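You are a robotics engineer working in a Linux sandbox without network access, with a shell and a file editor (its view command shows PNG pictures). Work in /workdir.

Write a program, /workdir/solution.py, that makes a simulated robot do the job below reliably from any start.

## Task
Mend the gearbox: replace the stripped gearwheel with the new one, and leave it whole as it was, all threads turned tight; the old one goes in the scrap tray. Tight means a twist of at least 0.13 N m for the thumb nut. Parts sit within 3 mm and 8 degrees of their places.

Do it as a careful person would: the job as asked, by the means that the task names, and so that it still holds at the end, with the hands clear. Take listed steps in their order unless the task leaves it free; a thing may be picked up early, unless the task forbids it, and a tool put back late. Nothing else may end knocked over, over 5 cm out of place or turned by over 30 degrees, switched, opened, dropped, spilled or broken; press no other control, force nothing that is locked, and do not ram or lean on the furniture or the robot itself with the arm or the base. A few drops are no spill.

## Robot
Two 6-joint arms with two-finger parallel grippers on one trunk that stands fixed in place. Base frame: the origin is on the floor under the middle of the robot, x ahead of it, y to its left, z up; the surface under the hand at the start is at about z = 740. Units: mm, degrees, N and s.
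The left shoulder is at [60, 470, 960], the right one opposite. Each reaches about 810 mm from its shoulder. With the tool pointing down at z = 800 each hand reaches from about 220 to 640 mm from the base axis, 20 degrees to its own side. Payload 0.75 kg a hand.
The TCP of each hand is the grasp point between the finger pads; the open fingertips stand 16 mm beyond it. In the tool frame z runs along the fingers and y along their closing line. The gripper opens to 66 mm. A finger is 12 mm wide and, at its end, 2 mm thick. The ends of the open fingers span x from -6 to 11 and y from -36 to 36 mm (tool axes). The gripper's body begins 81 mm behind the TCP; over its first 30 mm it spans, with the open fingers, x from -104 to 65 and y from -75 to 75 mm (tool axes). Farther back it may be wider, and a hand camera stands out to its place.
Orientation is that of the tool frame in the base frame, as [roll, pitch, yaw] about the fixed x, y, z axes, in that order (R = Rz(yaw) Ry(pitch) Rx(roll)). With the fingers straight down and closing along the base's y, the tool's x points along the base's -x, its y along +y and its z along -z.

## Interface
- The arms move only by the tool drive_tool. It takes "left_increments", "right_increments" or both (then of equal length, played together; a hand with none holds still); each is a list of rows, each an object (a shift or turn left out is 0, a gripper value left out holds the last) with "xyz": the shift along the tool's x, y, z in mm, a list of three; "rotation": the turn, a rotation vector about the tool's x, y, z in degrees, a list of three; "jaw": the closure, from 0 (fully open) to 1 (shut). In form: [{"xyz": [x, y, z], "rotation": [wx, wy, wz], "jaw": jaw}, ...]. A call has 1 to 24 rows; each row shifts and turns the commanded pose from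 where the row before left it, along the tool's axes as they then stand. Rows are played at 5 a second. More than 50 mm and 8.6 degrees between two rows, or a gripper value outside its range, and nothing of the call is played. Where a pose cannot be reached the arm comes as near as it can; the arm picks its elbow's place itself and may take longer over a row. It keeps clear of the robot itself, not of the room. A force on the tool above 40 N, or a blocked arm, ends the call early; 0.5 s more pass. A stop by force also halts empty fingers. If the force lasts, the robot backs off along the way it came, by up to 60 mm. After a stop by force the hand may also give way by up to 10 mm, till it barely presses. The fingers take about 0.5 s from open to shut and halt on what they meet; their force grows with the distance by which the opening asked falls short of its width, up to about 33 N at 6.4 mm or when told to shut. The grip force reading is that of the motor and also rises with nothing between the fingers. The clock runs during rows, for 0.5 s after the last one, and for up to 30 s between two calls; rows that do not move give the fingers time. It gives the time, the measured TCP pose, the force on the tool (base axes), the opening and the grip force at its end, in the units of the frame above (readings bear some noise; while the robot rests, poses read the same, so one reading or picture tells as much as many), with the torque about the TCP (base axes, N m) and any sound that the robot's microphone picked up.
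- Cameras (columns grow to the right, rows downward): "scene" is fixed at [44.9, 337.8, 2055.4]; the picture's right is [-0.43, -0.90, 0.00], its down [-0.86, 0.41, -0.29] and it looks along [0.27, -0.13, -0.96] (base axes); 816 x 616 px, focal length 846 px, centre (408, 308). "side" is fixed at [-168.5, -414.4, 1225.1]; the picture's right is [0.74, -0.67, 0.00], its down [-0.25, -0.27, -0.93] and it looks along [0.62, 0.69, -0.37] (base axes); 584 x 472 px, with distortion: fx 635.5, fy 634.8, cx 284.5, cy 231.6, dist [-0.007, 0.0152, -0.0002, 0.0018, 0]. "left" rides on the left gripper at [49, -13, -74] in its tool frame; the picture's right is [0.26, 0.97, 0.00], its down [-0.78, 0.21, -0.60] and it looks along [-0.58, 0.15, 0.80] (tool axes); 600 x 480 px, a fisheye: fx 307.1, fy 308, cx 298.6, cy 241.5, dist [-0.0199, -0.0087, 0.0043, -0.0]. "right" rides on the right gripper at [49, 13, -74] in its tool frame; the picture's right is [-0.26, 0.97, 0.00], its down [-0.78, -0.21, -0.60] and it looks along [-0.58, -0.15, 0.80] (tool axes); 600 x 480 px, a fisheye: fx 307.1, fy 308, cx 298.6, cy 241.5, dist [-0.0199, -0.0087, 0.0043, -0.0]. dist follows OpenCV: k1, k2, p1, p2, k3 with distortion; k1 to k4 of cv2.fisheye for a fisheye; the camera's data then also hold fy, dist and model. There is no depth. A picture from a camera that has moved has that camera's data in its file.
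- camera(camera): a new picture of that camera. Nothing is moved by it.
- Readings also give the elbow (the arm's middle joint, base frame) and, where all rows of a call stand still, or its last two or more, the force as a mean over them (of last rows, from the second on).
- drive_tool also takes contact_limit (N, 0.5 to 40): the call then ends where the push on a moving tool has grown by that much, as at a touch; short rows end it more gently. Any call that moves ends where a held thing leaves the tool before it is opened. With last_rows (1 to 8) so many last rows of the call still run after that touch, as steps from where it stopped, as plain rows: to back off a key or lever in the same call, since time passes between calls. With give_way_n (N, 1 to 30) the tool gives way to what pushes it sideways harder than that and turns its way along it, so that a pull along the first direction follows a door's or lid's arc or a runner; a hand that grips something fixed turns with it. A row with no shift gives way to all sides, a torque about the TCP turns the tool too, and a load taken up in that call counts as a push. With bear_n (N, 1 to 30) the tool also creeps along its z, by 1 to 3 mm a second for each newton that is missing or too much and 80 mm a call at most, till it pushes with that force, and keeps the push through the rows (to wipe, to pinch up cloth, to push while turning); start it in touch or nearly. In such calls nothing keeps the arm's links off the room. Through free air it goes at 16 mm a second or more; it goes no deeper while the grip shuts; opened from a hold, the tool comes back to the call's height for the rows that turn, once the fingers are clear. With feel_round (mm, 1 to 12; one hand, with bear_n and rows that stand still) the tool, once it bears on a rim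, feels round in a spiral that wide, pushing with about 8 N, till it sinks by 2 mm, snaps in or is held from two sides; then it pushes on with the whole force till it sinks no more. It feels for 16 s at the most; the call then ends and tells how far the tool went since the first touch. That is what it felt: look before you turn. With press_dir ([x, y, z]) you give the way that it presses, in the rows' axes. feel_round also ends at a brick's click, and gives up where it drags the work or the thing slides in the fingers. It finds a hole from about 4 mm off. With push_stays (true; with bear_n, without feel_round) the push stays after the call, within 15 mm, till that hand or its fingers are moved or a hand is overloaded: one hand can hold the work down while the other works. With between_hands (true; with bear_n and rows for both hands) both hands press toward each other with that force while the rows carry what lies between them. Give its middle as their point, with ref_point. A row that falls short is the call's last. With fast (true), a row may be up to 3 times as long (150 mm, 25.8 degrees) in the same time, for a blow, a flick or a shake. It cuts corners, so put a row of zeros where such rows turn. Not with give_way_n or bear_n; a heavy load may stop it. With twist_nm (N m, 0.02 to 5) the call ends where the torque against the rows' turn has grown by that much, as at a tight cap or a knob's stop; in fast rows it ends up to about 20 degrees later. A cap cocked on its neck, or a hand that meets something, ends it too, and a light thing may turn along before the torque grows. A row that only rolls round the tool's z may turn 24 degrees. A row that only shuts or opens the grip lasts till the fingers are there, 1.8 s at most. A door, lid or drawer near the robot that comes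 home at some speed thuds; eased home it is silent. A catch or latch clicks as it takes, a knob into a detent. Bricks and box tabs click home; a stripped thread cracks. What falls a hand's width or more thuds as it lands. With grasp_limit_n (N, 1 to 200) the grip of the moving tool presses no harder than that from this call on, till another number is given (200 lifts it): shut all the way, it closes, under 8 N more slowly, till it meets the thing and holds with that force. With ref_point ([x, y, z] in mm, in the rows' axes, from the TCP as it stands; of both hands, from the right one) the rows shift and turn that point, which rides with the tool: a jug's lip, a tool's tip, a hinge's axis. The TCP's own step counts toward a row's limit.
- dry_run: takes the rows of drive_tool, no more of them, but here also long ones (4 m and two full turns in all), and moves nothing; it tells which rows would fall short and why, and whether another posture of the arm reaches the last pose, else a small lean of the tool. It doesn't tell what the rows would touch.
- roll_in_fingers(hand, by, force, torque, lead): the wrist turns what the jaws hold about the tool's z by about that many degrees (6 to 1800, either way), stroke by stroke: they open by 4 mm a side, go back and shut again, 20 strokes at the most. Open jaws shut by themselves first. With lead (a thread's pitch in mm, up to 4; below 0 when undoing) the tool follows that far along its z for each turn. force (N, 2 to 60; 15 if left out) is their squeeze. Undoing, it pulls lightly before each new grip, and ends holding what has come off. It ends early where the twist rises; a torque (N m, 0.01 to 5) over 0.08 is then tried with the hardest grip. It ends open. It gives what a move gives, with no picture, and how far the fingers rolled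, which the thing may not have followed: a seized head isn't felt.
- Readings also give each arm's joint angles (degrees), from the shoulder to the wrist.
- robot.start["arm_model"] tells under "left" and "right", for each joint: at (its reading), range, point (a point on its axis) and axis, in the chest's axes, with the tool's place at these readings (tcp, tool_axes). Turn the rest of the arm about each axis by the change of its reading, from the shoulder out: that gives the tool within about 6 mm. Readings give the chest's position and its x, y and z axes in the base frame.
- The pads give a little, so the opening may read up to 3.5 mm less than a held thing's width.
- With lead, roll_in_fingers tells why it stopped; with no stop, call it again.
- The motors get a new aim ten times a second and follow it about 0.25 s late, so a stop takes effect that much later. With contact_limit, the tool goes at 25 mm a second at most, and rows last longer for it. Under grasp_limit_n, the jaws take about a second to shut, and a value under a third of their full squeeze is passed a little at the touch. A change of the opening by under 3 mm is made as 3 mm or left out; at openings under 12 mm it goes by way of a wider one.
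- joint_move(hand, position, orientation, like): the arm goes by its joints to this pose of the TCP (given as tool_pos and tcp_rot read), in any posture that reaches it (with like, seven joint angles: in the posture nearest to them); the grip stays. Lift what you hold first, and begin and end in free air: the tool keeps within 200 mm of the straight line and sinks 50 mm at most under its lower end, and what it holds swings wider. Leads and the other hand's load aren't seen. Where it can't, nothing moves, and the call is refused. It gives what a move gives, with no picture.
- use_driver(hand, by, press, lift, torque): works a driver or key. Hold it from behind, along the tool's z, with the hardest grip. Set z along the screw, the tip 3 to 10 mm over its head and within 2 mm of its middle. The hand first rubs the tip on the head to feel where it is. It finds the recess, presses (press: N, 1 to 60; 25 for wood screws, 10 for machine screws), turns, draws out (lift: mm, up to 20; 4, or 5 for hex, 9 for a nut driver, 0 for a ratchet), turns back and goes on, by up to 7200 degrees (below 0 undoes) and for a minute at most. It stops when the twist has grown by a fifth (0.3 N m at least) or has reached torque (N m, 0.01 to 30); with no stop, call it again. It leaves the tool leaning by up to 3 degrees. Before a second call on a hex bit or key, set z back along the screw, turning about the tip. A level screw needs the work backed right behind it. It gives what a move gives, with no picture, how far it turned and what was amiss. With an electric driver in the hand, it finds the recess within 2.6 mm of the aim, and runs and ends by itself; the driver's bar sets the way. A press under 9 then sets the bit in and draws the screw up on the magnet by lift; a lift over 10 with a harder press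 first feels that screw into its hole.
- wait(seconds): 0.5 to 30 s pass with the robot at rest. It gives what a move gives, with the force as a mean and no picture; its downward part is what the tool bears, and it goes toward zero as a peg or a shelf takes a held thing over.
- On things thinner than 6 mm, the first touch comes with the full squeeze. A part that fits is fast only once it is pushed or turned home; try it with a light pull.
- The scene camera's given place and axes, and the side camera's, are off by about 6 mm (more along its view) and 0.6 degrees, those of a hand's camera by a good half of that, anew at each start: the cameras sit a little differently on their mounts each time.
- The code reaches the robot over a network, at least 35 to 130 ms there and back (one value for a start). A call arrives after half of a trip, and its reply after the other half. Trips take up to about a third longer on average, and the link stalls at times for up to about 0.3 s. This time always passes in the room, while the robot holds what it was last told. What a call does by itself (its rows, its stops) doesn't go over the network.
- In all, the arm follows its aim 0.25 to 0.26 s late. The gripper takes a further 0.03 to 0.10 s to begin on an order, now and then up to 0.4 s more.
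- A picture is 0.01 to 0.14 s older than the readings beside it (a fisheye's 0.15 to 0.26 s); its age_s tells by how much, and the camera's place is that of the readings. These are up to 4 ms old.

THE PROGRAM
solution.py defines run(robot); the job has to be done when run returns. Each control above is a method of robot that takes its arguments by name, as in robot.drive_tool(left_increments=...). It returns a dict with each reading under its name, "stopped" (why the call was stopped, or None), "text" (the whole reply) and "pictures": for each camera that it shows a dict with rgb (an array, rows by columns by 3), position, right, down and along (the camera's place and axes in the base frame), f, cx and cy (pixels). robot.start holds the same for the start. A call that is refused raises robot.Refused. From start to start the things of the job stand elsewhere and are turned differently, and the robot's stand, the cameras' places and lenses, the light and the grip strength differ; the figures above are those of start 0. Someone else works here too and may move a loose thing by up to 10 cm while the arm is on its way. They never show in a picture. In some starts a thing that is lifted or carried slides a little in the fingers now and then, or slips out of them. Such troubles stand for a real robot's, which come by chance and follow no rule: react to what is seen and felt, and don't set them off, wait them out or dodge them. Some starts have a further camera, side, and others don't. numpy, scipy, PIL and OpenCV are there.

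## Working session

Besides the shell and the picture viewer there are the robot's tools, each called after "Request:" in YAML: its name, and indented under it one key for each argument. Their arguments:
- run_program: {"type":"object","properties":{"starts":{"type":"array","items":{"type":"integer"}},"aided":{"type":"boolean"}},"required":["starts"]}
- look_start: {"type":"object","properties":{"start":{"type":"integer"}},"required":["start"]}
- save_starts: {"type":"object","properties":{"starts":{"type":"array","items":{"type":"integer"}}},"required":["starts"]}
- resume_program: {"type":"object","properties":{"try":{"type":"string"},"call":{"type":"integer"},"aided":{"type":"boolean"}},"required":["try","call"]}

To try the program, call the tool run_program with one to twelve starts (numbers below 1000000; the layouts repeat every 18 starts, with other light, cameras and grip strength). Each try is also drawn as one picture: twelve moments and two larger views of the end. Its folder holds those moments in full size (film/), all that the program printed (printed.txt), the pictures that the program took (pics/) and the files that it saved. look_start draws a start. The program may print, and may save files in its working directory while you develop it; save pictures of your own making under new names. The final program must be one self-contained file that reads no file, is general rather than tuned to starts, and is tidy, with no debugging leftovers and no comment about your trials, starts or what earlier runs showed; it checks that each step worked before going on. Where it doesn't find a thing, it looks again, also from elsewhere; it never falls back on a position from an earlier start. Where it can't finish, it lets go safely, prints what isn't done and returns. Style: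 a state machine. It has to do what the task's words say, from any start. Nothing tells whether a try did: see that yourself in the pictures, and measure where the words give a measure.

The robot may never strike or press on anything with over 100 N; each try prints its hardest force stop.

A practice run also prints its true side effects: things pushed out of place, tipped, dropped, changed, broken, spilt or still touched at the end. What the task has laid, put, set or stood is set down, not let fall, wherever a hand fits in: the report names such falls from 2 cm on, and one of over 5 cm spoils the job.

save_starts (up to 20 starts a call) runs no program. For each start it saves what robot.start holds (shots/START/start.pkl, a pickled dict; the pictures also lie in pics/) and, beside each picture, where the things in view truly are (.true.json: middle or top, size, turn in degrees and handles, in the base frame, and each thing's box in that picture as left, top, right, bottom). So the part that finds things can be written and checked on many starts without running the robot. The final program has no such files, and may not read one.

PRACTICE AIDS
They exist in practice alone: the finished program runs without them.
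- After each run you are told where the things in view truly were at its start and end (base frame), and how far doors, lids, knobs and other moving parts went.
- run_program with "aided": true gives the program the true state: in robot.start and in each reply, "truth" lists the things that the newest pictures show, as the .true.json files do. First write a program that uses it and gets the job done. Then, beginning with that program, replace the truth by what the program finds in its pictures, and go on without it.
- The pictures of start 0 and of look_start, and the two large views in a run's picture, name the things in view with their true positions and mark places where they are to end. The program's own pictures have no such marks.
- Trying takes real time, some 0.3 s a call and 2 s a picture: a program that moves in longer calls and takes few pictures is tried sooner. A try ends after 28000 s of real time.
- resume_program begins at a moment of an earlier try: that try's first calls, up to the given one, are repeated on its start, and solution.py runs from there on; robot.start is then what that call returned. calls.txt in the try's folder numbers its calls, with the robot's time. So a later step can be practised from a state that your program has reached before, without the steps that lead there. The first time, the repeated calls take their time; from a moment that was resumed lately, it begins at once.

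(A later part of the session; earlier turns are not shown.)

View /tmp/a.png

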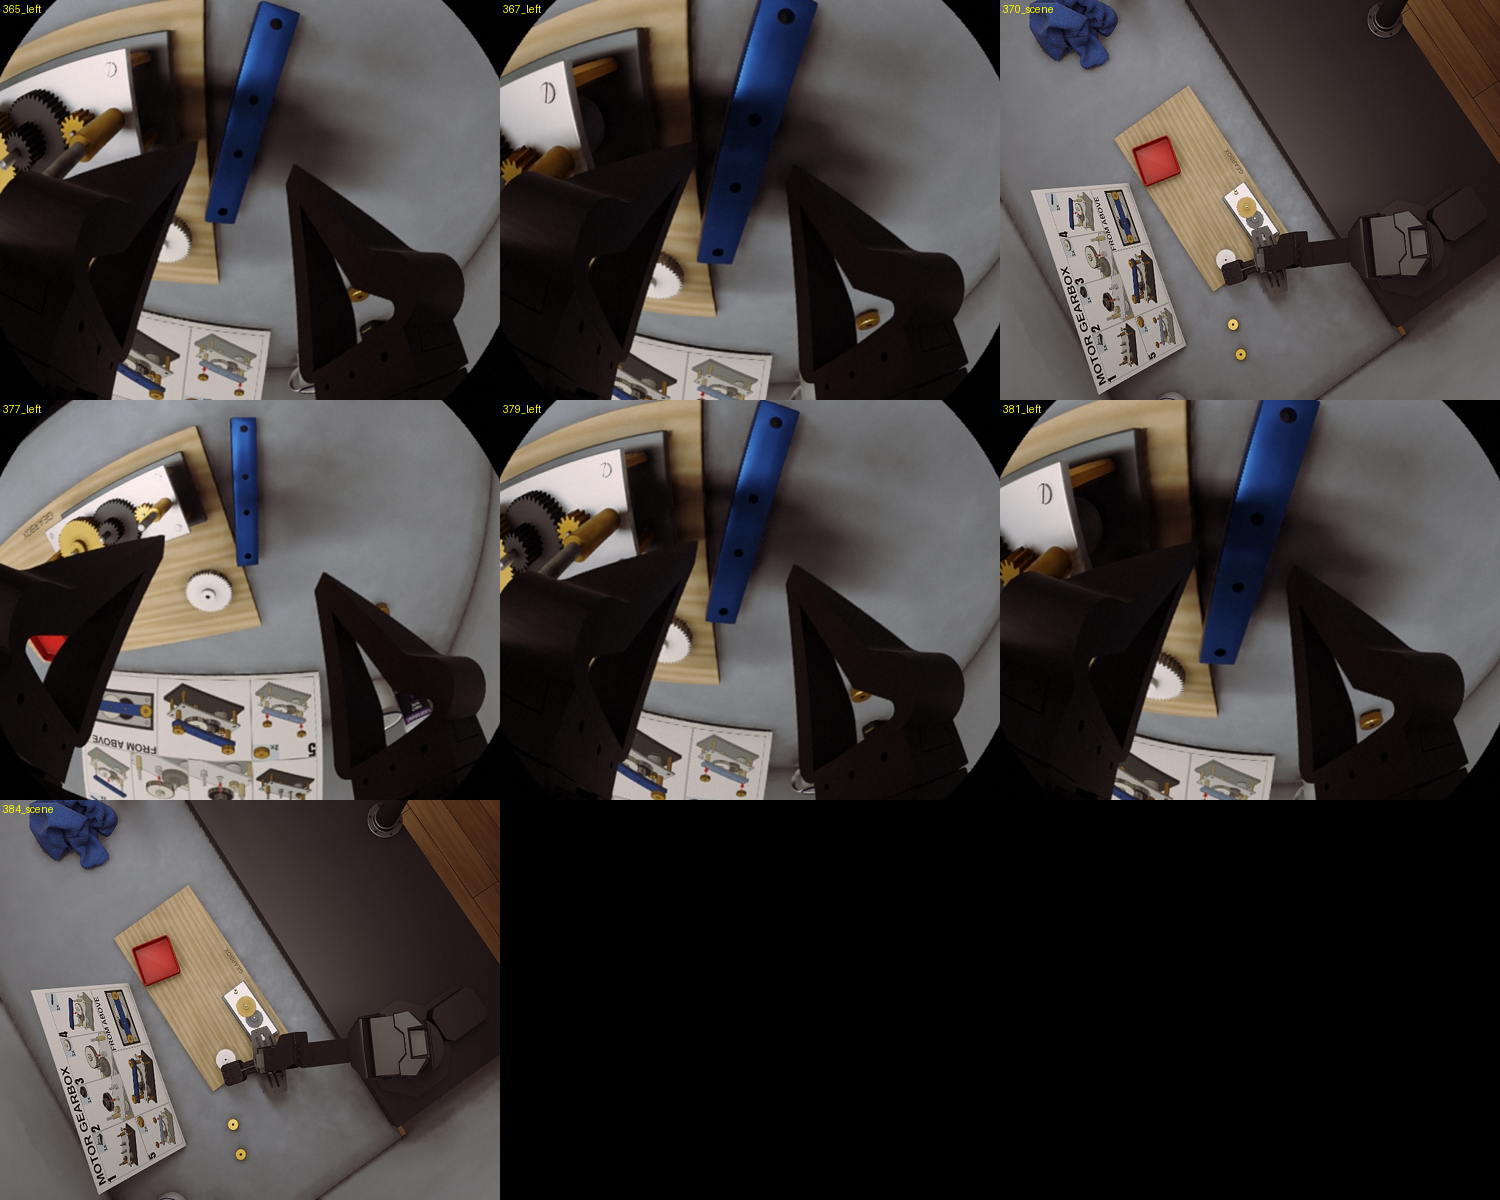

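```bash
cd /workdir/dev; cat p6_hand.py; cat p8_states.py
```

```text
from p5_find import *
# ------------------------------------------------------------------ choosing a pose for the hand

PINCH = np.array([1.0, 0.0, 12.5])  # where the pads take a thing, in tool axes
LEANS = (0, 6, 12, 18, 24, 30)
STEEP_LEANS = (-18, -30, 36, -40, 44, 50)
LEAN_RANGE = (-42, 53)  # any farther, and the gripper's body meets the table
# The tilts at which a part may be left, each with a cost. Its edge and its back are stages in turning it over.
ON_TABLE = {tilt + side: abs(tilt) + 2 * side for tilt in range(-24, 25, 6) for side in (0, 180)} | {90: 150, -90: 150}
FLAT = {tilt + side: abs(tilt) for tilt in range(-60, 61, 6) for side in (0, 180)}
# Cross sections of a finger: z, then its extent in x and, outward from the gripping face, in y.
FINGER_SECTIONS = np.array([(-81, -30, 21, 8, 42), (-50, -26, 21, 7, 35), (-24, -17, 16, 4, 19), (16, -3, 8, 0, 3)])


def hand_points(opening):
    """Points on the fingers, the gripper's body, its camera and the wrist."""
    points = [(x, y, -81) for x in np.linspace(-104, 65, 14) for y in np.linspace(-75, 75, 13)]
    points += [(x, y, -66) for x in (35, 52, 70) for y in (-35, -12, 12, 35)]
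    points += [(x, y, z) for x, z in ((-104, -120), (-104, -160), (-45, -235), (45, -160), (45, -235)) for y in (-40, 0, 40)]
    for z in np.arange(16, -81, -6):
        x0, x1, y0, y1 = (np.interp(z, FINGER_SECTIONS[:, 0], column) for column in FINGER_SECTIONS.T[1:])
        points += [(x, side * (opening / 2 + y), z) for x in (x0, (x0 + x1) / 2, x1) for y in (y0, y1) for side in (1, -1)]
    return np.array(points, float)


def clearance(points, bodies):
    return min([solid.distance(apply(inv(pose), points)).min() for solids, pose in bodies for solid in solids],
               default=np.inf)


def leaning(yaw, lean):
    """The tool leant about its closing line, with the fingers pointing away from the camera's side."""
    return pointing_down(yaw) @ turn((0, -lean, 0))


def grasp_pose(point, yaw, lean):
    R = leaning(yaw, lean)
    return frame(R, np.asarray(point) + (0, 0, 0.1 * abs(lean)) - R @ PINCH)


def ways_down(in_hand, stances):
    """The cost and tilt of those stances to which a leaning hand can bring its load."""
    upright = heading(-in_hand[[2, 0], 2])
    return [(cost, tilt) for tilt, cost in stances.items() if LEAN_RANGE[0] <= wrap(upright + tilt) <= LEAN_RANGE[1]]


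def standing(solids, R, point):
    """The pose of a body that is turned by R and touches the level of a point, right above it."""
    rims = np.vstack([solid.rim[:, :3] + (0, 0, z) for solid in solids for z in (solid.z0, solid.z1)]) @ R.T
    return frame(R, point - (*rims[:, :2].mean(0), rims[:, 2].min()))


def view_pose(arm, point, distance, yaw=None):
    """A pose that points at a place from a distance, leaning no more than the reach demands."""
    for lean in range(0, 45, 5):
        outward = rot_z(arm.bearing(point))
        R = outward @ turn((0, -lean, 0)) @ outward.T @ pointing_down(arm.bearing(point) if yaw is None else yaw)
        pose = frame(R, np.asarray(point) - R[:, 2] * distance)
        if arm.span(pose) < EASY_SPAN + 10:
            break
    return pose


def carried_level(in_hand, point, yaw):
    """The tool's pose, at about this yaw, that holds its load level with the load's foot at a point."""
    tool = inv(in_hand)
    return frame(rot_z(yaw - yaw_of(tool)), point) @ tool
from p7_job import *
# ------------------------------------------------------------------ the job

STROKE = 330.0
STROKE_RISE = THREAD_PITCH * STROKE / 360
SEATED, TIGHT_ENOUGH, TIGHT = 0.07, 0.17, 0.21  # N m
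TRIES = 10


class State(Enum):
    GET_READY = "getting ready"
    SURVEY = "finding the gearbox, the new gearwheel and the scrap tray"
    DRAW_NEAR = "drawing the gearbox within reach"
    REMOVE_NUTS = "taking the thumb nuts off"
    REMOVE_BAR = "taking the bearing bar off"
    SCRAP_GEAR = "putting the stripped gearwheel in the scrap tray"
    FIT_GEAR = "fitting the new gearwheel"
    FIT_BAR = "fitting the bearing bar"
    FIT_NUTS = "screwing the thumb nuts tight"
    INSPECT = "checking the mended gearbox"
    PUT_BACK = "putting the gearbox back"
    RECOVER = "getting clear"
    FETCH = "fetching a part with the other arm"
    GIVE_UP = "giving up"
    DONE = "done"


class Job(Cell):
    """The state machine. Each state returns the next one; after a Trouble it is entered again, by way of RECOVER."""

    def __init__(self, robot):
        super().__init__(robot)
        self.state = self.step = State.GET_READY
        self.setbacks = Trouble, robot.Refused, ValueError, cv2.error
        self.troubles = Counter()
        self.home = None
        self.twists = {}

    def run(self):
        while self.state is not State.DONE:
            if self.state not in (State.RECOVER, State.FETCH, State.GIVE_UP):
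                self.step = self.state
            self.checkpoint()  # dev
            try:
                self.state = getattr(self, self.state.name.lower())()
            except self.setbacks as trouble:
                print(f"While {self.state.value}: {trouble}.")
                note("TROUBLE", trouble)
                self.troubles[self.step] += 1
                self.step = getattr(trouble, "go_back", None) or self.step
                self.state = State.RECOVER if max(self.troubles.values()) < TRIES else State.GIVE_UP

    # ---- states

    def get_ready(self):
        for arm in (self.left, self.right):
            arm.sync()
            self.rest(arm)
            arm.calibrate()
        return State.SURVEY

    def survey(self):
        arm = self.left
        for picture in self.overviews():
            self.board = self.best(self.board, picture, BOARD_LOOK, (420, 0), 400, 0.55)
            if self.board is not None:
                centre = self.board[:3, 3]
                self.box = self.best(self.box, picture, GEARBOX_LOOK, centre, 220, 0.8)
                self.tray = self.best(self.tray, picture, TRAY_LOOK, centre, 380, 0.7)
                self.new_gear.pose = self.best(self.new_gear.pose, picture, NEW_GEAR_LOOK, centre, 380, 0.85)
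            if all(pose is not None for pose in (self.box, self.tray, self.new_gear.pose)):
                break
        else:
            raise Trouble("not everything is in sight")
        rough = self.box
        picture = self.find_gearbox(arm)
        error = shift(*gap(rough, self.box)[:2])
        if norm(error[:3, 3]) < 40:
            self.board, self.tray, self.new_gear.pose = error @ self.board, error @ self.tray, error @ self.new_gear.pose
        ring = [(PIN_X + 20 * np.cos(a), y * np.sin(a), 70) for a in np.radians(range(50, 131, 10)) for y in (20, -20)]
        rings = np.array([apply(self.box @ frame(rot_z(end)), ring) for end in (0, 180)])
        ochre = np.nansum(log_colours(picture, picture.project(rings)) @ YELLOW, axis=1)
        note("ochre", ochre)
        self.box = self.home = self.box @ frame(rot_z(180 * np.argmax(ochre)))
        self.survey_table(arm)
        if self.choose_parking(self.bar) < 2:
            raise Trouble("there is no room on the table")
        return State.DRAW_NEAR

    def draw_near(self):
        gear = self.new_gear
        target = self.working_place()
        note("work place", gap(self.box, target)[[0, 1, 5]])
        here, self.box = self.box, target
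        cost, _, lean = self.choose_grasp(self.left, gear, gear.pose)
        self.box = here
        in_the_way = self.swept_clearance(target, gear.pose[None, :3, 3]) < gear.radius + 12
        if self.left.load or lean or cost > 20 or in_the_way:
            self.park(self.left, gear)
        if norm(gap(self.box, target)) > 8:
            self.slide_gearbox(target)
            if self.overreach(self.box) > 12:
                raise Trouble("the gearbox is still out of reach")
        return State.REMOVE_NUTS

    def remove_nuts(self):
        for part in self.nuts:
            if part.mounted:
                self.unscrew(part)
            if not part.put_away:
                self.park(self.left, part)
                part.put_away = True
        return State.REMOVE_BAR

    def remove_bar(self):
        self.park(self.left, self.bar)
        return State.SCRAP_GEAR

    def scrap_gear(self):
        gear, box = self.old_gear, self.box
        arm = next((arm for arm in (self.left, self.right) if arm.load), None) or self.scrap_arm()
        try:
            self.pick_up(arm, gear)
            self.find_tray(arm)
            centre = apply(self.tray, (0, 0, TRAY_FLOOR))
            nearer = np.clip(arm.reach(centre) - 600, 0, 10) * unit((arm.shoulder - centre) * (1, 1, 0))
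            self.set_down(arm, gear, centre + nearer, FLAT)
            seen = self.spot(self.find_tray(arm), gear, centre, 60)
        finally:
            if arm is self.right:
                self.box = box  # the two arms disagree by more than the gearbox has moved
        note("   in tray", seen is not None and apply(inv(self.tray), seen[:3, 3]))
        if seen is None or np.abs(apply(inv(self.tray), seen[:3, 3])[:2]).max() > 30:
            raise Trouble("the stripped gearwheel does not lie in the tray")
        return State.FIT_GEAR

    def fit_gear(self):
        self.fit(self.new_gear)
        return State.FIT_BAR

    def fit_bar(self):
        self.fit(self.bar)
        return State.FIT_NUTS

    def fit_nuts(self):
        for part in reversed(self.nuts):
            if part not in self.twists:
                self.fit(part)
                self.screw_down(part)
                self.twists[part] = self.tighten(part)
        return State.INSPECT

    def inspect(self):
        arm = self.left
        self.find_gearbox(arm)
        for part in self.nuts:
            self.travel(arm, view_pose(arm, self.place_of(part)[:3, 3], 60), opening=FULL_OPENING)
            height, score = self.height_on_gearbox(self.fix(arm), part, 1.5)
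            if height > 3 or score < GOOD_FIT - 0.15:
                del self.twists[part]
                raise Trouble(f"the {part.name} is not down on the bar", State.FIT_NUTS)
        return State.PUT_BACK

    def put_back(self):
        for _ in range(3):
            off = gap(self.box, self.home)
            note("   off home", off)
            if norm(off[:2]) < 18 and abs(off[5]) < 10:
                break
            self.slide_gearbox(self.home)
        else:
            raise Trouble("the gearbox does not go back to its place")
        for arm in (self.left, self.right):
            self.rest(arm)
        twists = " and ".join(f"{self.twists[part]:.2f}" for part in self.nuts)
        print(f"The gearbox is mended, its nuts tightened to {twists} N m; the stripped gearwheel is in the scrap tray.")
        return State.DONE

    def recover(self):
        """Raises the hands, each either open or holding a part, and learns what has become of a lost part."""
        for arm in (self.left, self.right):
            part, start = arm.load, arm.pose
            if part and arm.opening < part.width - 5:
                self.lose(arm)
            if not arm.load:
                arm.relax()
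                arm.open(arm.opening + 16)
            if start[2, 3] < TRAVEL_HEIGHT - 12:
                arm.move(raised(start, min(30, TRAVEL_HEIGHT - start[2, 3])), step=5, learn=False)
            if part and not arm.load and norm(gap(part.pose, self.seat_of(part))[:2]) < 30:
                self.look_on_pins(self.find_gearbox(arm, part), part)
        return State.FETCH if self.errand else self.step

    def fetch(self):
        """Brings a part that has strayed beyond one arm to a place that both of them reach."""
        arm, part = self.errand
        try:
            self.find_gearbox(arm)
            self.pick_up(arm, part)
            self.set_down(arm, part, self.meeting_place(part), FLAT)
        finally:
            self.errand = (arm, part) if arm.load else None
        self.find_gearbox(self.other(arm))
        return self.step

    def give_up(self):
        for arm in (self.left, self.right):
            part = arm.load
            with suppress(*self.setbacks):
                if part and arm.opening > part.width - 5:
                    self.choose_parking(part)
                    self.set_down(arm, part, part.parking if arm is self.left else self.meeting_place(part), FLAT)
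            with suppress(*self.setbacks):
                if not arm.load or arm.pose[2, 3] < BOARD_TOP + 45:
                    arm.open(arm.opening + 16)
                self.rest(arm)
        steps = list(State)
        print("Not done:", "; ".join(step.value for step in steps[steps.index(self.step):steps.index(State.RECOVER)]) + ".")
        return State.DONE

    # ---- the survey

    def overviews(self):
        for arm in (self.left, self.right):
            self.rest(arm)
        yield from self.scene_pictures()
        for arm in (self.left, self.right):
            self.make_way(arm)
            centre = (400, 0) if self.board is None else self.board[:2, 3]
            yield from self.pictures_around(arm, (centre[0], centre[1] + 0.2 * arm.shoulder[1], BOARD_TOP), 260)

    @staticmethod
    def best(known, picture, look, centre, radius, least):
        if known is not None:
            return known
        found = find_shapes(picture, look, np.asarray(centre, float), radius, BOARD_TOP, least)
        note("   survey", look.half, [(round(s, 2), M[:2, 3]) for s, M in found[:2]])
        return found[0][1] if found else None

    def find_tray(self, arm):
        for picture in self.pictures_around(arm, self.tray[:3, 3], 190):
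            snap("tray", picture, arm)
            found = self.best(None, picture, TRAY_LOOK, self.tray[:3, 3], 200, 0.6)
            if found is not None:
                self.tray = found
                return picture
        raise Trouble("the scrap tray cannot be found")

    # ---- the place to work at

    def scrap_arm(self):
        """The left arm does all the work, except that the right one serves a tray which is beyond its reach."""
        left, right = (arm.reach(self.tray[:3, 3]) for arm in (self.left, self.right))
        return self.left if left < max(right, LEANING_REACH + 25) else self.right

    def overreach(self, box):
        """By how much a gearbox at this pose lies too far from the arms that are to work on it."""
        studs = max(self.left.reach(apply(box, (x, 0, 0))) for x in (-STUD_X, STUD_X))
        pin = self.scrap_arm().reach(apply(box, (PIN_X, 0, 0)))
        return max(0.0, studs - EASY_REACH) + 0.5 * max(0.0, pin - LEANING_REACH)

    def swept_clearance(self, target, points):
        foot, way = gearbox_solids(False, False, {})[:1], gap(self.box, target)
        return clearance(points * (1, 1, 0), [(foot, moved(self.box, way * t)) for t in (0.25, 0.5, 0.75, 1)])

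    def working_place(self):
        """The nearest pose on the board at which the gearbox is within easy reach."""
        if self.overreach(self.box) < 6:
            return self.box
        corners = [(x, y, 0) for x in (-78, 78) for y in (-36, 36)]
        tray = apply(self.tray, TRAY_SOLIDS[0].rim[::4, :3])
        places = []
        for x, y, yaw in itertools.product(range(-160, 161, 10), range(-160, 161, 10), range(-30, 31, 10)):
            pose = moved(self.box, np.array((x, y, 0, 0, 0, yaw), float))
            if (np.abs(apply(inv(self.board) @ pose, corners)[:, :2]) < np.array(BOARD_LOOK.half) - 6).all():
                places.append((np.hypot(x, y) + abs(yaw) + 8 * self.overreach(pose), pose))
        places.sort(key=lambda place: place[0])
        return next((pose for _, pose in places if self.swept_clearance(pose, tray) > 10), self.box)

    # ---- fitting parts

    def fit(self, part):
        """Mounts a part. If it is not held square, it is first put down and taken again."""
        arm = self.left
        if arm.load is part:
            self.find_gearbox(arm)
        for _ in range(4):
            if part.in_place:
                return
            self.pick_up(arm, part)
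            if self.check_hold(arm) and not part.fallen:
                return self.mount(arm, part)
            self.park(arm, part)
        raise Trouble(f"the {part.name} cannot be taken square")

    def lose(self, arm):
        part = arm.load
        last = arm.pose @ part.in_hand
        part.pose = levelled(last, self.floor_at(last[:3, 3]))
        arm.load = part.in_hand = None
        for other in self.loose():
            other.fallen |= other.look is part.look  # its twin too, since the one may be taken for the other
        note("   LOST", part.name, last[:3, 3])

    def grip_nut(self, part, twist, squeeze):
        """Grips a nut on its stud, on the wrist's axis and with the wrist turned by `twist` from its middle."""
        arm = self.left

        def grasp():
            top = apply(self.place_of(part), (0, 0, part.pinch_height + PINCH[2]))
            return frame(pointing_down(arm.bearing(top) + twist), top)

        turn_back = wrap(yaw_of(arm.pose) - arm.bearing(arm.pose[:3, 3])) - twist
        if norm(gap(arm.pose, grasp())[:3]) > 8:
            self.find_gearbox(arm)
            self.travel(arm, raised(grasp(), 25), opening=42)
            self.fix(arm)
            arm.move(grasp(), step=8)
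        else:
            arm.relax()
            arm.open(42)
            arm.spin(turn_back)
        height, score = self.height_on_gearbox(self.fix(arm), part, 1.5)
        if score < GOOD_FIT - 0.1:
            raise Trouble(f"the {part.name} is not on its stud")
        part.rise = max(0.0, height)
        arm.settle(grasp(), loose=1.3, tries=4)
        arm.shut(squeeze)
        if abs(arm.opening - part.width) > 3:
            raise Trouble(f"the fingers have missed the {part.name}")

    def unscrew(self, part):
        """Turns a nut till both the count of its turns and its seen height say that it is free, and lifts it."""
        arm = self.left
        for _ in range(12):
            self.grip_nut(part, -STROKE / 2, HARDEST_GRIP if part.rise < 0.5 else part.squeeze)
            arm.spin(-STROKE)
            part.turns_left += STROKE / 360
            free = min(part.rise + STROKE_RISE, part.turns_left * THREAD_PITCH) > THREAD_LENGTH + 0.25
            part.rise = min(THREAD_LENGTH, part.rise + STROKE_RISE)
            note("   undone", part.rise, arm.torque)
            if free:
                return self.lift(arm, part)
        raise Trouble(f"the {part.name} does not come off")

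    def turn_until(self, twist, step, farthest):
        """Turns the gripped nut on in steps till it resists with this twist. Gives the greatest twist felt."""
        felt = [0.0]
        while len(felt) * step <= farthest and felt[-1] < twist:
            self.left.spin(step)
            felt.append(self.left.felt_twist())
        note("   felt", step, np.array(felt[1:]), np.array(self.left.roll_samples[1 - len(felt):]).T)
        return max(felt)

    def screw_down(self, part):
        """Runs a nut down in whole strokes while it cannot yet be seated, then feels its way to the seat."""
        for _ in range(12):
            free_run = part.turns_left > STROKE / 360 + 0.3
            self.grip_nut(part, STROKE / 2, part.squeeze if free_run else HARDEST_GRIP)
            part.turns_left -= STROKE / 360
            if free_run:
                self.left.spin(STROKE, sink=1)
            elif self.turn_until(SEATED, 12, STROKE) >= SEATED:
                return
            part.rise = max(0.0, part.rise - STROKE_RISE)
        raise Trouble(f"the {part.name} does not come down on the bar")

    def tighten(self, part):
        """Tightens a seated nut and gives its twist. The fingers close across the bar, so that it stays between them."""
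        arm, greatest = self.left, 0.0
        for stroke in range(5):
            across = heading(self.box[:3, 0]) + 20 - arm.bearing(self.place_of(part)[:3, 3])
            self.grip_nut(part, wrap(across, 180), HARDEST_GRIP)
            if part.rise > 3:
                raise Trouble(f"the {part.name} binds above the bar")
            greatest = max(greatest, self.turn_until(TIGHT, 3, 48))
            if greatest >= (TIGHT if stroke < 2 else TIGHT_ENOUGH):
                self.let_go(arm, part, 16)
                return greatest
        raise Trouble(f"the {part.name} does not get tight")


def run(robot):
    Job(robot).run()
```

```bash
cd /workdir/dev; cat p3_arm.py; cat dev.py
```

```text
from p2_vision import *
import itertools
# ------------------------------------------------------------------ arms

JOINTS = [0, 1, 3, 4, 5, 6]
ROLL_RANGE = 174.0
ROLL_RUN_UP = 1.5  # the roll sticks too hard for smaller steps, so it backs off first
FULL_OPENING = 66.0
EASY_SPAN = 575.0  # from shoulder to wrist; an arm that is stretched farther steers badly
# Degrees by which a joint's command must lead it before it moves down (first row) or up (second row).
BREAKAWAY = np.array([[-0.11, -1.85, -0.8, -0.17, -0.17, -0.15],
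                      [0.11, -0.35, -0.25, 0.17, 0.17, 0.15]])
LANDING_SCATTER = np.array([0.07, 0.17, 0.17, 0.1, 0.14, 0.1])
ROLL_FRICTION = 0.05  # N m
OFFSET_SPREAD = np.array([0.3, 0.5, 0.5, 2.0, 2.0, 0.1])
TOLERANCE = np.array([0.6, 0.6, 1.4, 0.8, 0.8])


class Trouble(Exception):
    """A step has not worked. `go_back` names an earlier one that has to be done again."""

    def __init__(self, message, go_back=None):
        super().__init__(message)
        self.go_back = go_back


def row_step(row):
    return frame(turn(row.get("rotation", (0, 0, 0))), row.get("xyz", (0, 0, 0)))


def rows_through(aim, poses):
    """The fewest rows of drive_tool that lead from an aim through some poses, rounded as the robot rounds them."""
    rows = []
    for pose in poses:
        start, d = aim, gap(aim, pose)
        count = int(max(norm(d[:3]) / 48, norm(d[3:]) / 8.4)) + 1
        for k in range(1, count + 1):
            step = inv(aim) @ moved(start, d * k / count)
            rows.append({"xyz": step[:3, 3].round(1).tolist(), "rotation": turn_of(step[:3, :3]).round(2).tolist()})
            aim = aim @ row_step(rows[-1])
    return rows


def jaw_for(opening):
    return float(np.clip(1 - opening / FULL_OPENING, 0, 1))


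def designed_mount(side):
    """The hand camera in its tool's frame."""
    mirror = 1 if side == "left" else -1
    along, right = unit((-0.5765, 0.153 * mirror, 0.8025)), np.array((0.2565 * mirror, 0.9665, 0))
    right = unit(right - along * (right @ along))
    return frame(np.stack([right, np.cross(along, right), along], 1), (48.3, -12.85 * mirror, -74.05))


class Arm:
    """One arm. Its joints are soft and stick, so it is steered joint by joint around their friction."""

    def __init__(self, robot, side):
        self.robot, self.side = robot, side
        model = robot.start["arm_model"][side]
        chest = np.array(robot.start["chest position"], float)
        self.zero = np.array(model["at"], float)[JOINTS]
        self.points = np.array(model["point"], float)[JOINTS] + chest
        self.axes = np.array([unit(a) for a in np.array(model["axis"], float)[JOINTS]])
        self.tool = frame(Rotation.from_matrix(np.array(model["tool_axes"]).T).as_matrix(), chest + model["tcp"])
        self.shoulder = self.points[1]
        self.hand_length = (self.tool[:3, 3] - self.points[4]) @ self.tool[:3, 2]
        self.clockwise = np.sign(self.axes[5] @ self.tool[:3, 2])
        self.mount = designed_mount(side)
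        self.breakaway = BREAKAWAY.copy()
        self.offsets = np.zeros(6)
        self.roll_known = False
        self.roll_samples = [(2.0, 0.28)]
        self.load = None
        self.take(robot.start)
        self.aim = self.read

    def take(self, reply):
        key = self.side + "_"
        self.reply = reply
        self.read = frame(Rotation.from_euler("xyz", reply[key + "tcp_rot"], degrees=True).as_matrix(),
                          reply[key + "tool_pos"])
        self.joints = self.solve(self.read, np.array(reply[key + "joint angles"], float)[JOINTS])
        self.opening = float(reply[key + "gripper_width"])
        self.torque = float(np.array(reply[key + "moment"]) @ -self.read[:3, 2])

    def forward(self, q):
        """The tool's pose at these joint angles, and its Jacobian."""
        M, axes, points = np.eye(4), [], []
        for axis, point, angle in zip(self.axes, self.points, q - self.zero):
            axes.append(M[:3, :3] @ axis)
            points.append(apply(M, point))
            R = turn(axis * angle)
            M = M @ frame(R, point - R @ point)
        M = M @ self.tool
        axes = np.array(axes)
        return M, np.vstack([np.radians(np.cross(axes, M[:3, 3] - np.array(points))).T, axes.T])

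    def solve(self, goal, q):
        q = np.array(q, float)
        for _ in range(40):
            M, J = self.forward(q)
            d = gap(M, goal)
            if np.abs(d).max() < 0.01:
                break
            step = np.linalg.solve(J.T @ J + 0.003 * np.eye(6), J.T @ d)
            q += step * min(1.0, 15 / np.abs(step).max())
            q[2] = max(q[2], 6.0)
        return q

    def posture(self, goal):
        """Joint readings for a true pose of the tool."""
        q = self.solve(goal, self.joints + self.offsets) - self.offsets
        q[5] = np.clip(wrap(q[5]), -ROLL_RANGE, ROLL_RANGE)
        return q

    @property
    def pose(self):
        """Where the tool truly is, as far as the pictures have told."""
        return self.forward(self.joints + self.offsets)[0]

    def correct(self, seen):
        """Sets the joints' offsets so that the tool has the height and the lean at which it was seen."""
        for _ in range(3):
            M, J = self.forward(self.joints + self.offsets)
            K = J[2:5] * OFFSET_SPREAD
            self.offsets += OFFSET_SPREAD * (K.T @ np.linalg.solve(K @ K.T, gap(M, seen)[2:5]))

    def reach(self, point):
        return norm((np.asarray(point) - self.shoulder)[:2])

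    def bearing(self, point):
        return heading(np.asarray(point) - self.shoulder)

    def span(self, pose):
        return norm(apply(pose, (0, 0, -self.hand_length)) - self.shoulder)

    def sync(self):
        """Gives the arm a fresh command where it stands, so that its aim is known."""
        aim = self.command(self.joints, 0)
        position, angles = aim[:3, 3].round(1), Rotation.from_matrix(aim[:3, :3]).as_euler("xyz", degrees=True).round(1)
        self.aim = frame(Rotation.from_euler("xyz", angles, degrees=True).as_matrix(), position)
        self.take(self.robot.joint_move(hand=self.side, position=position.tolist(), orientation=angles.tolist(),
                                        like=np.insert(self.joints, 2, 0.0).tolist()))

    def drive(self, rows, **options):
        for first in range(0, len(rows), 24):
            part = rows[first:first + 24]
            self.take(self.robot.drive_tool(**{self.side + "_increments": part}, **options))
            for row in part:
                self.aim = self.aim @ row_step(row)
            stopped = self.reply["stopped"]
            if stopped:
                self.sync()
                raise Trouble(f"the {self.side} arm was stopped: {stopped}")

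    def command(self, q, way):
        """The aim that holds the joints at q, each about to move down (way -1), up (1) or neither (0)."""
        lead = self.breakaway.mean(0) + way * np.diff(self.breakaway, axis=0)[0] / 2
        lead[1] *= max(0.5, self.reach(self.forward(q)[0][:3, 3]) / 500)
        return self.forward(q + lead)[0]

    def path(self, start, q, step):
        """Joint angles along the straight way from one posture to another."""
        A, B = self.forward(start)[0], self.forward(q)[0]
        change = q - start
        roll = (change[5] - change[0]) * self.axes[0, 2]
        swing = turn_of(B[:3, :3] @ (A[:3, :3] @ rot_z(roll)).T)
        way = B[:3, 3] - A[:3, 3]
        count = int(max(1, np.ceil(norm(way) / step), np.ceil((abs(roll) + norm(swing)) / 7)))
        postures = [start]
        for t in np.arange(1, count) / count:
            postures.append(self.solve(frame(turn(swing * t) @ A[:3, :3] @ rot_z(roll * t), A[:3, 3] + way * t),
                                       postures[-1]))
        return postures + [q]

    def go(self, q, step=30.0, opening=None, learn=True, run_up=False, start=None):
        """Leads each joint past its friction to q, then eases the command so that nothing creeps.

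        The way begins where the arm stands or, so as to keep up a pull, at the posture `start`.
        """
        before = self.joints if start is None else start
        postures = self.path(before, q, step)
        ways = np.clip(np.diff(postures, axis=0) / 0.02, -1, 1)
        aims = [self.command(p, way) for p, way in zip(postures[1:], ways)]
        if len(ways) > 1:
            aims.insert(0, self.command(before, ways[0]))
        if run_up and 0.02 < abs(q[5] - before[5]) < ROLL_RUN_UP:
            aims.insert(0, self.command(before - ROLL_RUN_UP * np.sign(q - before) * (0, 0, 0, 0, 0, 1), 0))
        aims += [aims[-1], aims[-1], self.command(q, 0)]
        rows = rows_through(self.aim, aims)
        if opening is not None:
            rows[0]["jaw"] = jaw_for(opening)
        self.drive(rows)
        record(self, before, q, ways, step, learn)  # dev
        if learn and np.abs(q - before)[:5].max() < 4:
            for j in np.flatnonzero(np.abs(ways[-1][:5]) == 1):
                self.breakaway[int(ways[-1][j] > 0), j] += np.clip(0.35 * (q - self.joints)[j], -0.15, 0.15)

    def move(self, goal, **options):
        self.go(self.posture(goal), **options)

    def settle(self, goal, loose=1.0, tries=6, drift=(0, 0, 0), yaw=3.0):
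        """Trims the pose with as few joints as will do, since every joint that moves lands a little off.

        Before a dip, `drift` is the dip's sideways shift for each mm of height: an error along it does no harm.
        """
        weigh = np.eye(6)
        weigh[:2, 2] = -np.asarray(drift)[:2]
        weigh /= np.append(TOLERANCE, yaw)[:, None]
        for attempt in range(tries + 1):
            d = weigh @ gap(self.pose, goal)
            if max(norm(d[:2]) / loose, abs(d[2]) / max(loose, 1), norm(d[3:5]) / 1.5, abs(d[5])) < 1.2:
                return True
            if attempt == tries:
                return False
            if np.abs(d).max() > 8:
                self.move(goal, step=10)
                continue
            J = weigh @ self.forward(self.joints + self.offsets)[1]
            choices = []
            for used in itertools.product((0, 1), repeat=6):
                K = J * used
                change = np.linalg.solve(K.T @ K + 0.05 * np.eye(6), K.T @ d)
                choices.append((norm(d - K @ change) ** 2 + norm(K * LANDING_SCATTER) ** 2, used, change))
            self.go(self.joints + min(choices[1:])[2], run_up=True)

    def drift(self, point):
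        """How a point that rides with the tool moves for each mm that the shoulder alone raises it."""
        axis = rot_z(self.axes[0, 2] * (self.joints - self.zero)[0]) @ self.axes[1]
        way = np.cross(axis, point - self.shoulder)
        return way / way[2]

    def dip(self, depth):
        """Lowers the tool with the shoulder alone, so that no other joint adds its scatter."""
        q = self.joints.copy()
        q[1] -= depth / self.forward(q)[1][2, 1]
        self.go(q, step=3.0, learn=False)

    def spin(self, angle, sink=0.0):
        """Rolls the tool about its own axis, clockwise as seen from the wrist.

        With `sink` at 1 the arm is on the point of sinking; with more it presses, by some 5 N for each 1 more.
        """
        count = int(abs(angle) / 21) + 1
        rows = rows_through(self.aim, [self.command(self.joints, np.array((0, -sink, 0, 0, 0, 0)))]) if sink else []
        self.drive(rows + [{"rotation": [0, 0, round(angle / count, 2)]}] * count + [{}])

    def felt_twist(self):
        """The torque on what the fingers have just turned.

        Its reading is noisy and the roll's lag behind its aim is not, so the readings serve to scale the lag.
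        """
        lag = self.clockwise * (self.solve(self.aim, self.joints) - self.joints)[5]
        self.roll_samples.append((lag, self.torque))
        lags, torques = np.array(self.roll_samples).T
        return lag * (lags @ torques) / (lags @ lags) - ROLL_FRICTION

    def relax(self):
        self.drive(rows_through(self.aim, [self.command(self.joints, 0)]))

    def open(self, opening):
        self.drive([{"jaw": jaw_for(opening)}, {}])

    def shut(self, force):
        self.drive([{"jaw": 1.0}, {}], grasp_limit_n=force)

    def picture(self):
        picture = Picture(self.robot.camera(camera=self.side)["pictures"][self.side])
        picture.pose = self.pose @ self.mount
        mask_fingers(picture, self.mount, self.opening)
        return picture

    def calibrate(self):
        """Measures how the camera sits on its mount, by the fingers at two openings."""
        views = []
        for opening in (30, FULL_OPENING):
            self.open(opening)
            self.drive([{}, {}])
            views.append((Picture(self.robot.camera(camera=self.side)["pictures"][self.side]), self.opening))
        self.mount, score = fit_mount(views, designed_mount(self.side))
        note("mount", self.side, score, gap(designed_mount(self.side), self.mount))
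        if score < 0.6:
            raise Trouble(f"the {self.side} hand's camera does not make out its fingers")
from p8_states import *
import devlog,pickle,os,time,glob
class Rob:
    def __init__(s,r,n=0): s.r=r;s.n=n;s.start=r.start;s.Refused=r.Refused;s.clock=0
    def __getattr__(s,k):
        f=getattr(s.r,k)
        def g(**kw):
            s.n+=1;x=f(**kw);s.clock=x.get('clock',s.clock)
            if k=='camera': devlog.STATE['truth']=[t for t in x.get('truth',[]) if t['name'] in ('thumb nut','bearing bar','gearwheel','stripped gearwheel')]
            t=[l for l in x['text'].split('\n') if 'sound' in l.lower() or 'heard' in l.lower()]
            if t or x.get('stopped'): note('  !!',s.n,s.clock,x.get('stopped'),t)
            if x.get('stopped'): print('!!',s.n,x.get('stopped')[:90],t)
            return x
        return g
def truth(job,*names):
    T=job.robot.camera(camera='scene').get('truth',[])
    note('  TRUE',[(t['name'],t['centre'],t['yaw'],t['tilt']) for t in T if t['name'] in names])
def checkpoint(job,tag=None):
    r=job.robot;tag=tag or job.state.name
    note('==',tag,'call',r.n,'clock',r.clock)
    if job.state.name=='RECOVER': truth(job,'thumb nut','gearbox bed','bearing bar','gearwheel','stripped gearwheel','scrap tray')
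    job.robot=job.left.robot=job.right.robot=None
    pickle.dump((job,r.n,[k for k in r.start['pictures']]),open('ck_%04d_%s.pkl'%(r.n,tag),'wb'))
    job.robot=job.left.robot=job.right.robot=r
    if job.state.name in STOP: raise SystemExit('stop')
Job.checkpoint=checkpoint
STOP=[]
def start(robot,stop=()):
    STOP[:]=stop
    job=Job(Rob(robot))
    try: job.run()
    except SystemExit as e: print('EXIT',e)
def restore(robot,run,call):
    job,n,cams=pickle.load(open(glob.glob('/workdir/runs/%s*/ck_%04d_*.pkl'%(run,call))[0],'rb'))
    r=Rob(robot,n);r.start=dict(robot.start,pictures=dict.fromkeys(cams));job.robot=job.left.robot=job.right.robot=r
    return job
def resume(robot,run,call,stop=()):
    STOP[:]=stop
    try: restore(robot,run,call).run()
    except SystemExit as e: print('EXIT',e)
# ---- deliberate drops, to practise recovery
def dropper(p,names=None,limit=2,seed=None):
    rng=np.random.default_rng(seed);orig=Arm.drive;st=dict(n=0)
    def drive(arm,rows,**o):
        part=arm.load
        if part and len(rows)>4 and st['n']<limit and (names is None or any(n in part.name for n in names)) and rng.random()<p*len(rows)/10:
            st['n']+=1;k=int(rng.integers(1,len(rows)))
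            orig(arm,rows[:k],**o)
            orig(arm,[{'jaw':jaw_for(part.width+8)},{}]);orig(arm,[{'jaw':1.0},{}])
            T=arm.robot.camera(camera='scene').get('truth',[])
            note('DROP',part.name,'from',(arm.pose@part.in_hand)[:3,3],[(t['name'],t['centre'],t['tilt']) for t in T if 'centre' in t and t['name'] in('thumb nut','gearbox bed','bearing bar','gearwheel','stripped gearwheel')])
            if arm.opening<part.width-5: raise Trouble('dropped on purpose')
            return orig(arm,rows[k:],**o)
        return orig(arm,rows,**o)
    Arm.drive=drive
# ---- juggling: drop parts at many places and put them upright again
TN={'left thumb nut':'thumb nut','right thumb nut':'thumb nut','new gearwheel':'gearwheel','bearing bar':'bearing bar','stripped gearwheel':'stripped gearwheel'}
def true_of(job,part):
    T=job.robot.camera(camera='scene').get('truth',[])
    return [(t['centre'],t['tilt']) for t in T if t['name']==TN[part.name]]
def drop(job,part,rng,where,tilt=0):
    arm=job.left
    job.pick_up(arm,part)
    if where=='table': P=np.array((rng.uniform(340,480),rng.uniform(370,450),TRAVEL_HEIGHT-rng.uniform(0,60)))
    elif where=='box': P=apply(job.box,(rng.uniform(-70,70),rng.uniform(-35,35),rng.uniform(125,150)))
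    else:
        P=apply(job.board,(0,0,0))+job.board[:3,0]*np.sign(job.board[1,0])*rng.uniform(170,240)+job.board[:3,1]*rng.uniform(-50,50);P[2]=TRAVEL_HEIGHT-rng.uniform(0,40)
    job.travel(arm,frame(leaning(arm.bearing(P)+rng.choice((-90,90)),tilt),P))
    arm.drive([{'jaw':jaw_for(part.width+8)},{},{},{}]);job.lose(arm);job.robot.wait(seconds=2)
    note('DROP',part.name,where,P,true_of(job,part))
def juggle(robot,plan,seed=0):
    STOP[:]=['REMOVE_NUTS'];job=Job(Rob(robot));rng=np.random.default_rng(int(abs(robot.start['left_tool_pos'][0]*10))+seed)
    try: job.run()
    except SystemExit: pass
    STOP[:]=[];lost=set()
    for k,(name,where,tilt) in enumerate(plan):
        part=dict(gear=job.new_gear,nut=job.nuts[0],nut2=job.nuts[1])[name]
        if name in lost: continue
        job.checkpoint('J%d'%k)
        try:
            if part.mounted: job.unscrew(part)
            drop(job,part,rng,where,tilt)
        except Trouble as t:
            note('TROUBLE before drop',t);job.recover();continue
        job.checkpoint('D%d'%k);before=true_of(job,part);n=job.robot.n
        for tries in range(3):
            try: job.park(job.left,part);break
            except Trouble as t: note('TROUBLE',t);print('  trouble',t);job.recover()
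        else: lost.add(name)
        print(k,name,where,[b for b in before if b[0][2]!=843],'->',[b for b in true_of(job,part) if b[0][2]!=843],job.robot.n-n,'calls','LOST'*(name in lost));note('RESULT',true_of(job,part))
        if job.left.load: break
# ---- sliding the gearbox to and fro
def slides(robot,variants):
    STOP[:]=['DRAW_NEAR'];job=Job(Rob(robot))
    try: job.run()
    except SystemExit: pass
    STOP[:]=[];arm,bar=job.left,job.bar
    job.park(arm,job.new_gear)
    def true():
        T={t['name']:t for t in job.robot.camera(camera='scene').get('truth',[])}
        T.update({t['name']:t for t in job.robot.camera(camera='left').get('truth',[])})
        b=T.get('scrap tray') or T.get('scrap top');g=T.get('gearbox bed')
        return (np.array(b['centre'][:2]) if b else np.full(2,np.nan)),(np.array(g['centre']+[g['tilt']]) if g else np.full(4,np.nan))
    def slide(target,keep,lift):
        job.find_gearbox(arm)
        farther=max(job.box,target,key=lambda pose:arm.reach(pose[:3,3]))
        here,job.box=job.box,farther
        _,yaw,lean=job.choose_grasp(arm,bar,job.place_of(bar));job.box=here
        b0,g0=true()
        job.close_on(arm,bar,yaw+heading(here[:3,0])-heading(farther[:3,0]),lean,HARDEST_GRIP)
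        hold=inv(job.box)@arm.pose
        f=lambda pose:arm.posture(raised(pose@hold,lift*(arm.reach(pose[:3,3])/470)**2))
        try:
            q=f(job.box);arm.go(q,step=3,learn=False);z0=gap(job.box@hold,arm.pose)[2];_,g1=true()
            arm.go(f(target),step=6,learn=False,start=q if keep else None);e=gap(target@hold,arm.pose);_,g2=true()
            arm.move(raised(target@hold,-1),step=3,learn=False)
        finally: job.box=levelled(arm.pose@inv(hold),BOARD_TOP)
        job.let_go(arm,bar,20);job.find_gearbox(arm)
        b1,g3=true()
        note('SLIDE',keep,lift,'reach %.0f>%.0f'%(arm.reach(here[:3,3]),arm.reach(target[:3,3])),'lean',lean,'board',norm(b1-b0),'z0',z0,g1[2:],'end',e[:3],g2[2:],'miss',gap(job.box,target)[[0,1,5]])
    home=job.home;u=unit((arm.shoulder-home[:3,3])*(0,1,0))
    for keep,lift in variants:
        for d in (25,0,min(70,max(30,(arm.reach(home[:3,3])-400))),0):
            try: slide(shift(*(u*d))@home,keep,lift)
            except Trouble as t: note('SLIDE trouble',t);job.recover()
# ---- after the job: at what twist does each nut begin to turn?
def verify(robot):
    STOP[:]=[];job=Job(Rob(robot));job.run();arm=job.left
    def angle(part):
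        T=job.robot.camera(camera='left').get('truth',[])
        bed=[t for t in T if t['name'] in('gearbox bed','bearing bar')];P=job.place_of(part)[:2,3]
        n=[t for t in T if t['name']=='thumb nut' and norm(np.array(t['centre'][:2])-P)<40]
        return (n[0]['yaw']-bed[0]['yaw'],bed[0]['yaw']) if n and bed else (np.nan,np.nan)
    for part,way in zip(job.nuts,(1,-1)):
        try:
            across=heading(job.box[:3,0])+20*way-arm.bearing(job.place_of(part)[:3,3])
            job.find_gearbox(arm);a0=angle(part)
            job.grip_nut(part,wrap(across,180),HARDEST_GRIP);out=[(0,0,wrap(angle(part)[0]-a0[0]))]
            for k in range(12 if way>0 else 24):
                arm.spin(1.5*way if k<8 else 3*way);lag=arm.clockwise*(arm.solve(arm.aim,arm.joints)-arm.joints)[5]
                l,t=np.array(arm.roll_samples).T;a=angle(part)
                out.append((abs(lag*(l@t)/(l@l))-ROLL_FRICTION,abs(arm.torque),wrap(a[0]-a0[0])))
                if out[-1][0]>0.27: break
            note('VERIFY',part.name,way,'%.2f'%job.twists[part],' '.join('%.2f/%.2f:%.0f'%o for o in out))
            job.let_go(arm,part,16)
        except Trouble as t: note('VERIFY trouble',t);job.recover()
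# ---- parts that stray to the right arm's side
def strays(robot,plan,seed=0):
    STOP[:]=['REMOVE_NUTS'];job=Job(Rob(robot));rng=np.random.default_rng(int(abs(robot.start['left_tool_pos'][0]*10))+seed)
    try: job.run()
    except SystemExit: pass
    STOP[:]=[];L,R=job.left,job.right
    for k,(name,where) in enumerate(plan):
        part=dict(gear=job.new_gear,nut=job.nuts[0],nut2=job.nuts[1])[name]
        try:
            if part.mounted: job.unscrew(part)
            job.pick_up(L,part);job.set_down(L,part,job.meeting_place(part),FLAT)
            box=job.box;job.find_gearbox(R);job.pick_up(R,part)
            for _ in range(500):
                P=np.array((rng.uniform(320,500),rng.uniform(*((-160,-20) if where=='near' else (-330,-160))),TRAVEL_HEIGHT-rng.uniform(0,60)))
                if norm((P-job.tray[:3,3])[:2])>85 and norm((P-job.box[:3,3])[:2])>100 and L.reach(P)>630 and R.reach(P)<600: break
            job.travel(R,frame(leaning(R.bearing(P)+rng.choice((-90,90)),rng.choice((0,0,25))),P))
            R.drive([{'jaw':jaw_for(part.width+8)},{},{},{}]);job.lose(R);job.robot.wait(seconds=2);job.rest(R)
            part.pose=job.box@shift(0,40,0);job.box=box;job.find_gearbox(L)
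        except Trouble as t:
            note('TROUBLE before drop',t);print('before drop:',t);return
        before=true_of(job,part);n=job.robot.n;note('DROP',part.name,P,before);job.checkpoint('D%d'%k)
        job.troubles.clear();job.state=State.REMOVE_BAR
        job.remove_bar=Parker(job,part);job.run();del job.remove_bar
        after=[b for b in true_of(job,part) if b[0][2]!=843]
        print(k,name,[b for b in before if b[0][2]!=843],'->',after,job.robot.n-n,'calls')
        if part.fallen or part.pose[1,3]<200: return
class Parker:
    def __init__(s,job,part): s.job,s.part=job,part
    def __call__(s): s.job.park(s.job.left,s.part);return State.DONE
# ---- dropping the bar
def bars(robot,count,seed=0):
    STOP[:]=['REMOVE_BAR'];job=Job(Rob(robot));rng=np.random.default_rng(int(abs(robot.start['left_tool_pos'][0]*10))+seed)
    try: job.run()
    except SystemExit: pass
    STOP[:]=[];L,part=job.left,job.bar
    for k in range(count):
        try:
            job.pick_up(L,part)
            P=apply(job.box,(rng.uniform(-120,0),rng.uniform(-60,60),rng.uniform(135,160)));P[0]=np.clip(P[0],340,470)
            if k%3==2: P=np.array((rng.uniform(360,450),rng.uniform(220,330),TRAVEL_HEIGHT))
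            R=pointing_down(L.bearing(P)+rng.uniform(-90,90));R=R@turn((rng.choice((0,20,-20,30,-30)),rng.uniform(-10,10),0))
            job.travel(L,frame(R,P+(0,0,12)))
            L.drive([{'jaw':jaw_for(part.width+14)},{},{},{}]);job.lose(L);job.robot.wait(seconds=2)
        except Trouble as t:
            note('TROUBLE before drop',t);print('before drop:',t);job.recover();continue
        before=true_of(job,part);n=job.robot.n;note('DROP',part.name,P,before);job.checkpoint('D%d'%k)
        job.troubles.clear();job.state=State.REMOVE_BAR
        job.remove_bar=Parker(job,part);job.run();del job.remove_bar
        print(k,before,'->',true_of(job,part),job.robot.n-n,'calls')
        if max(job.troubles.values(),default=0)>=TRIES: return
def sides(robot,count,seed=0):
    STOP[:]=['REMOVE_BAR'];job=Job(Rob(robot));rng=np.random.default_rng(int(abs(robot.start['left_tool_pos'][0]*10))+seed)
    try: job.run()
    except SystemExit: pass
    STOP[:]=[];L,part=job.left,job.bar;flat=0
    for k in range(count):
        try:
            job.pick_up(L,part)
            P=np.array((rng.uniform(350,420),rng.uniform(370,440),740+rng.uniform(70,130)))
            R=pointing_down(L.bearing(P)+rng.uniform(-60,60))@turn((rng.choice((-1,1))*rng.uniform(35,55),0,0))
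            job.travel(L,frame(R,P))
            L.drive([{'jaw':0},{},{},{}]);job.lose(L);L.move(raised(L.pose@shift(z=-25),10));job.robot.wait(seconds=2)
        except Trouble as t:
            note('TROUBLE before drop',t);print('before drop:',t);job.recover();continue
        job.rest(L);before=true_of(job,part);n=job.robot.n;note('DROP',part.name,P,before);job.checkpoint('D%d'%k)
        job.troubles.clear();job.state=State.REMOVE_BAR
        job.remove_bar=Parker(job,part);job.run();del job.remove_bar
        if job.troubles: print(k,before,'->',true_of(job,part),job.robot.n-n,'calls')
        else: flat+=1
        if max(job.troubles.values(),default=0)>=TRIES: break
    print('without trouble:',flat)
```

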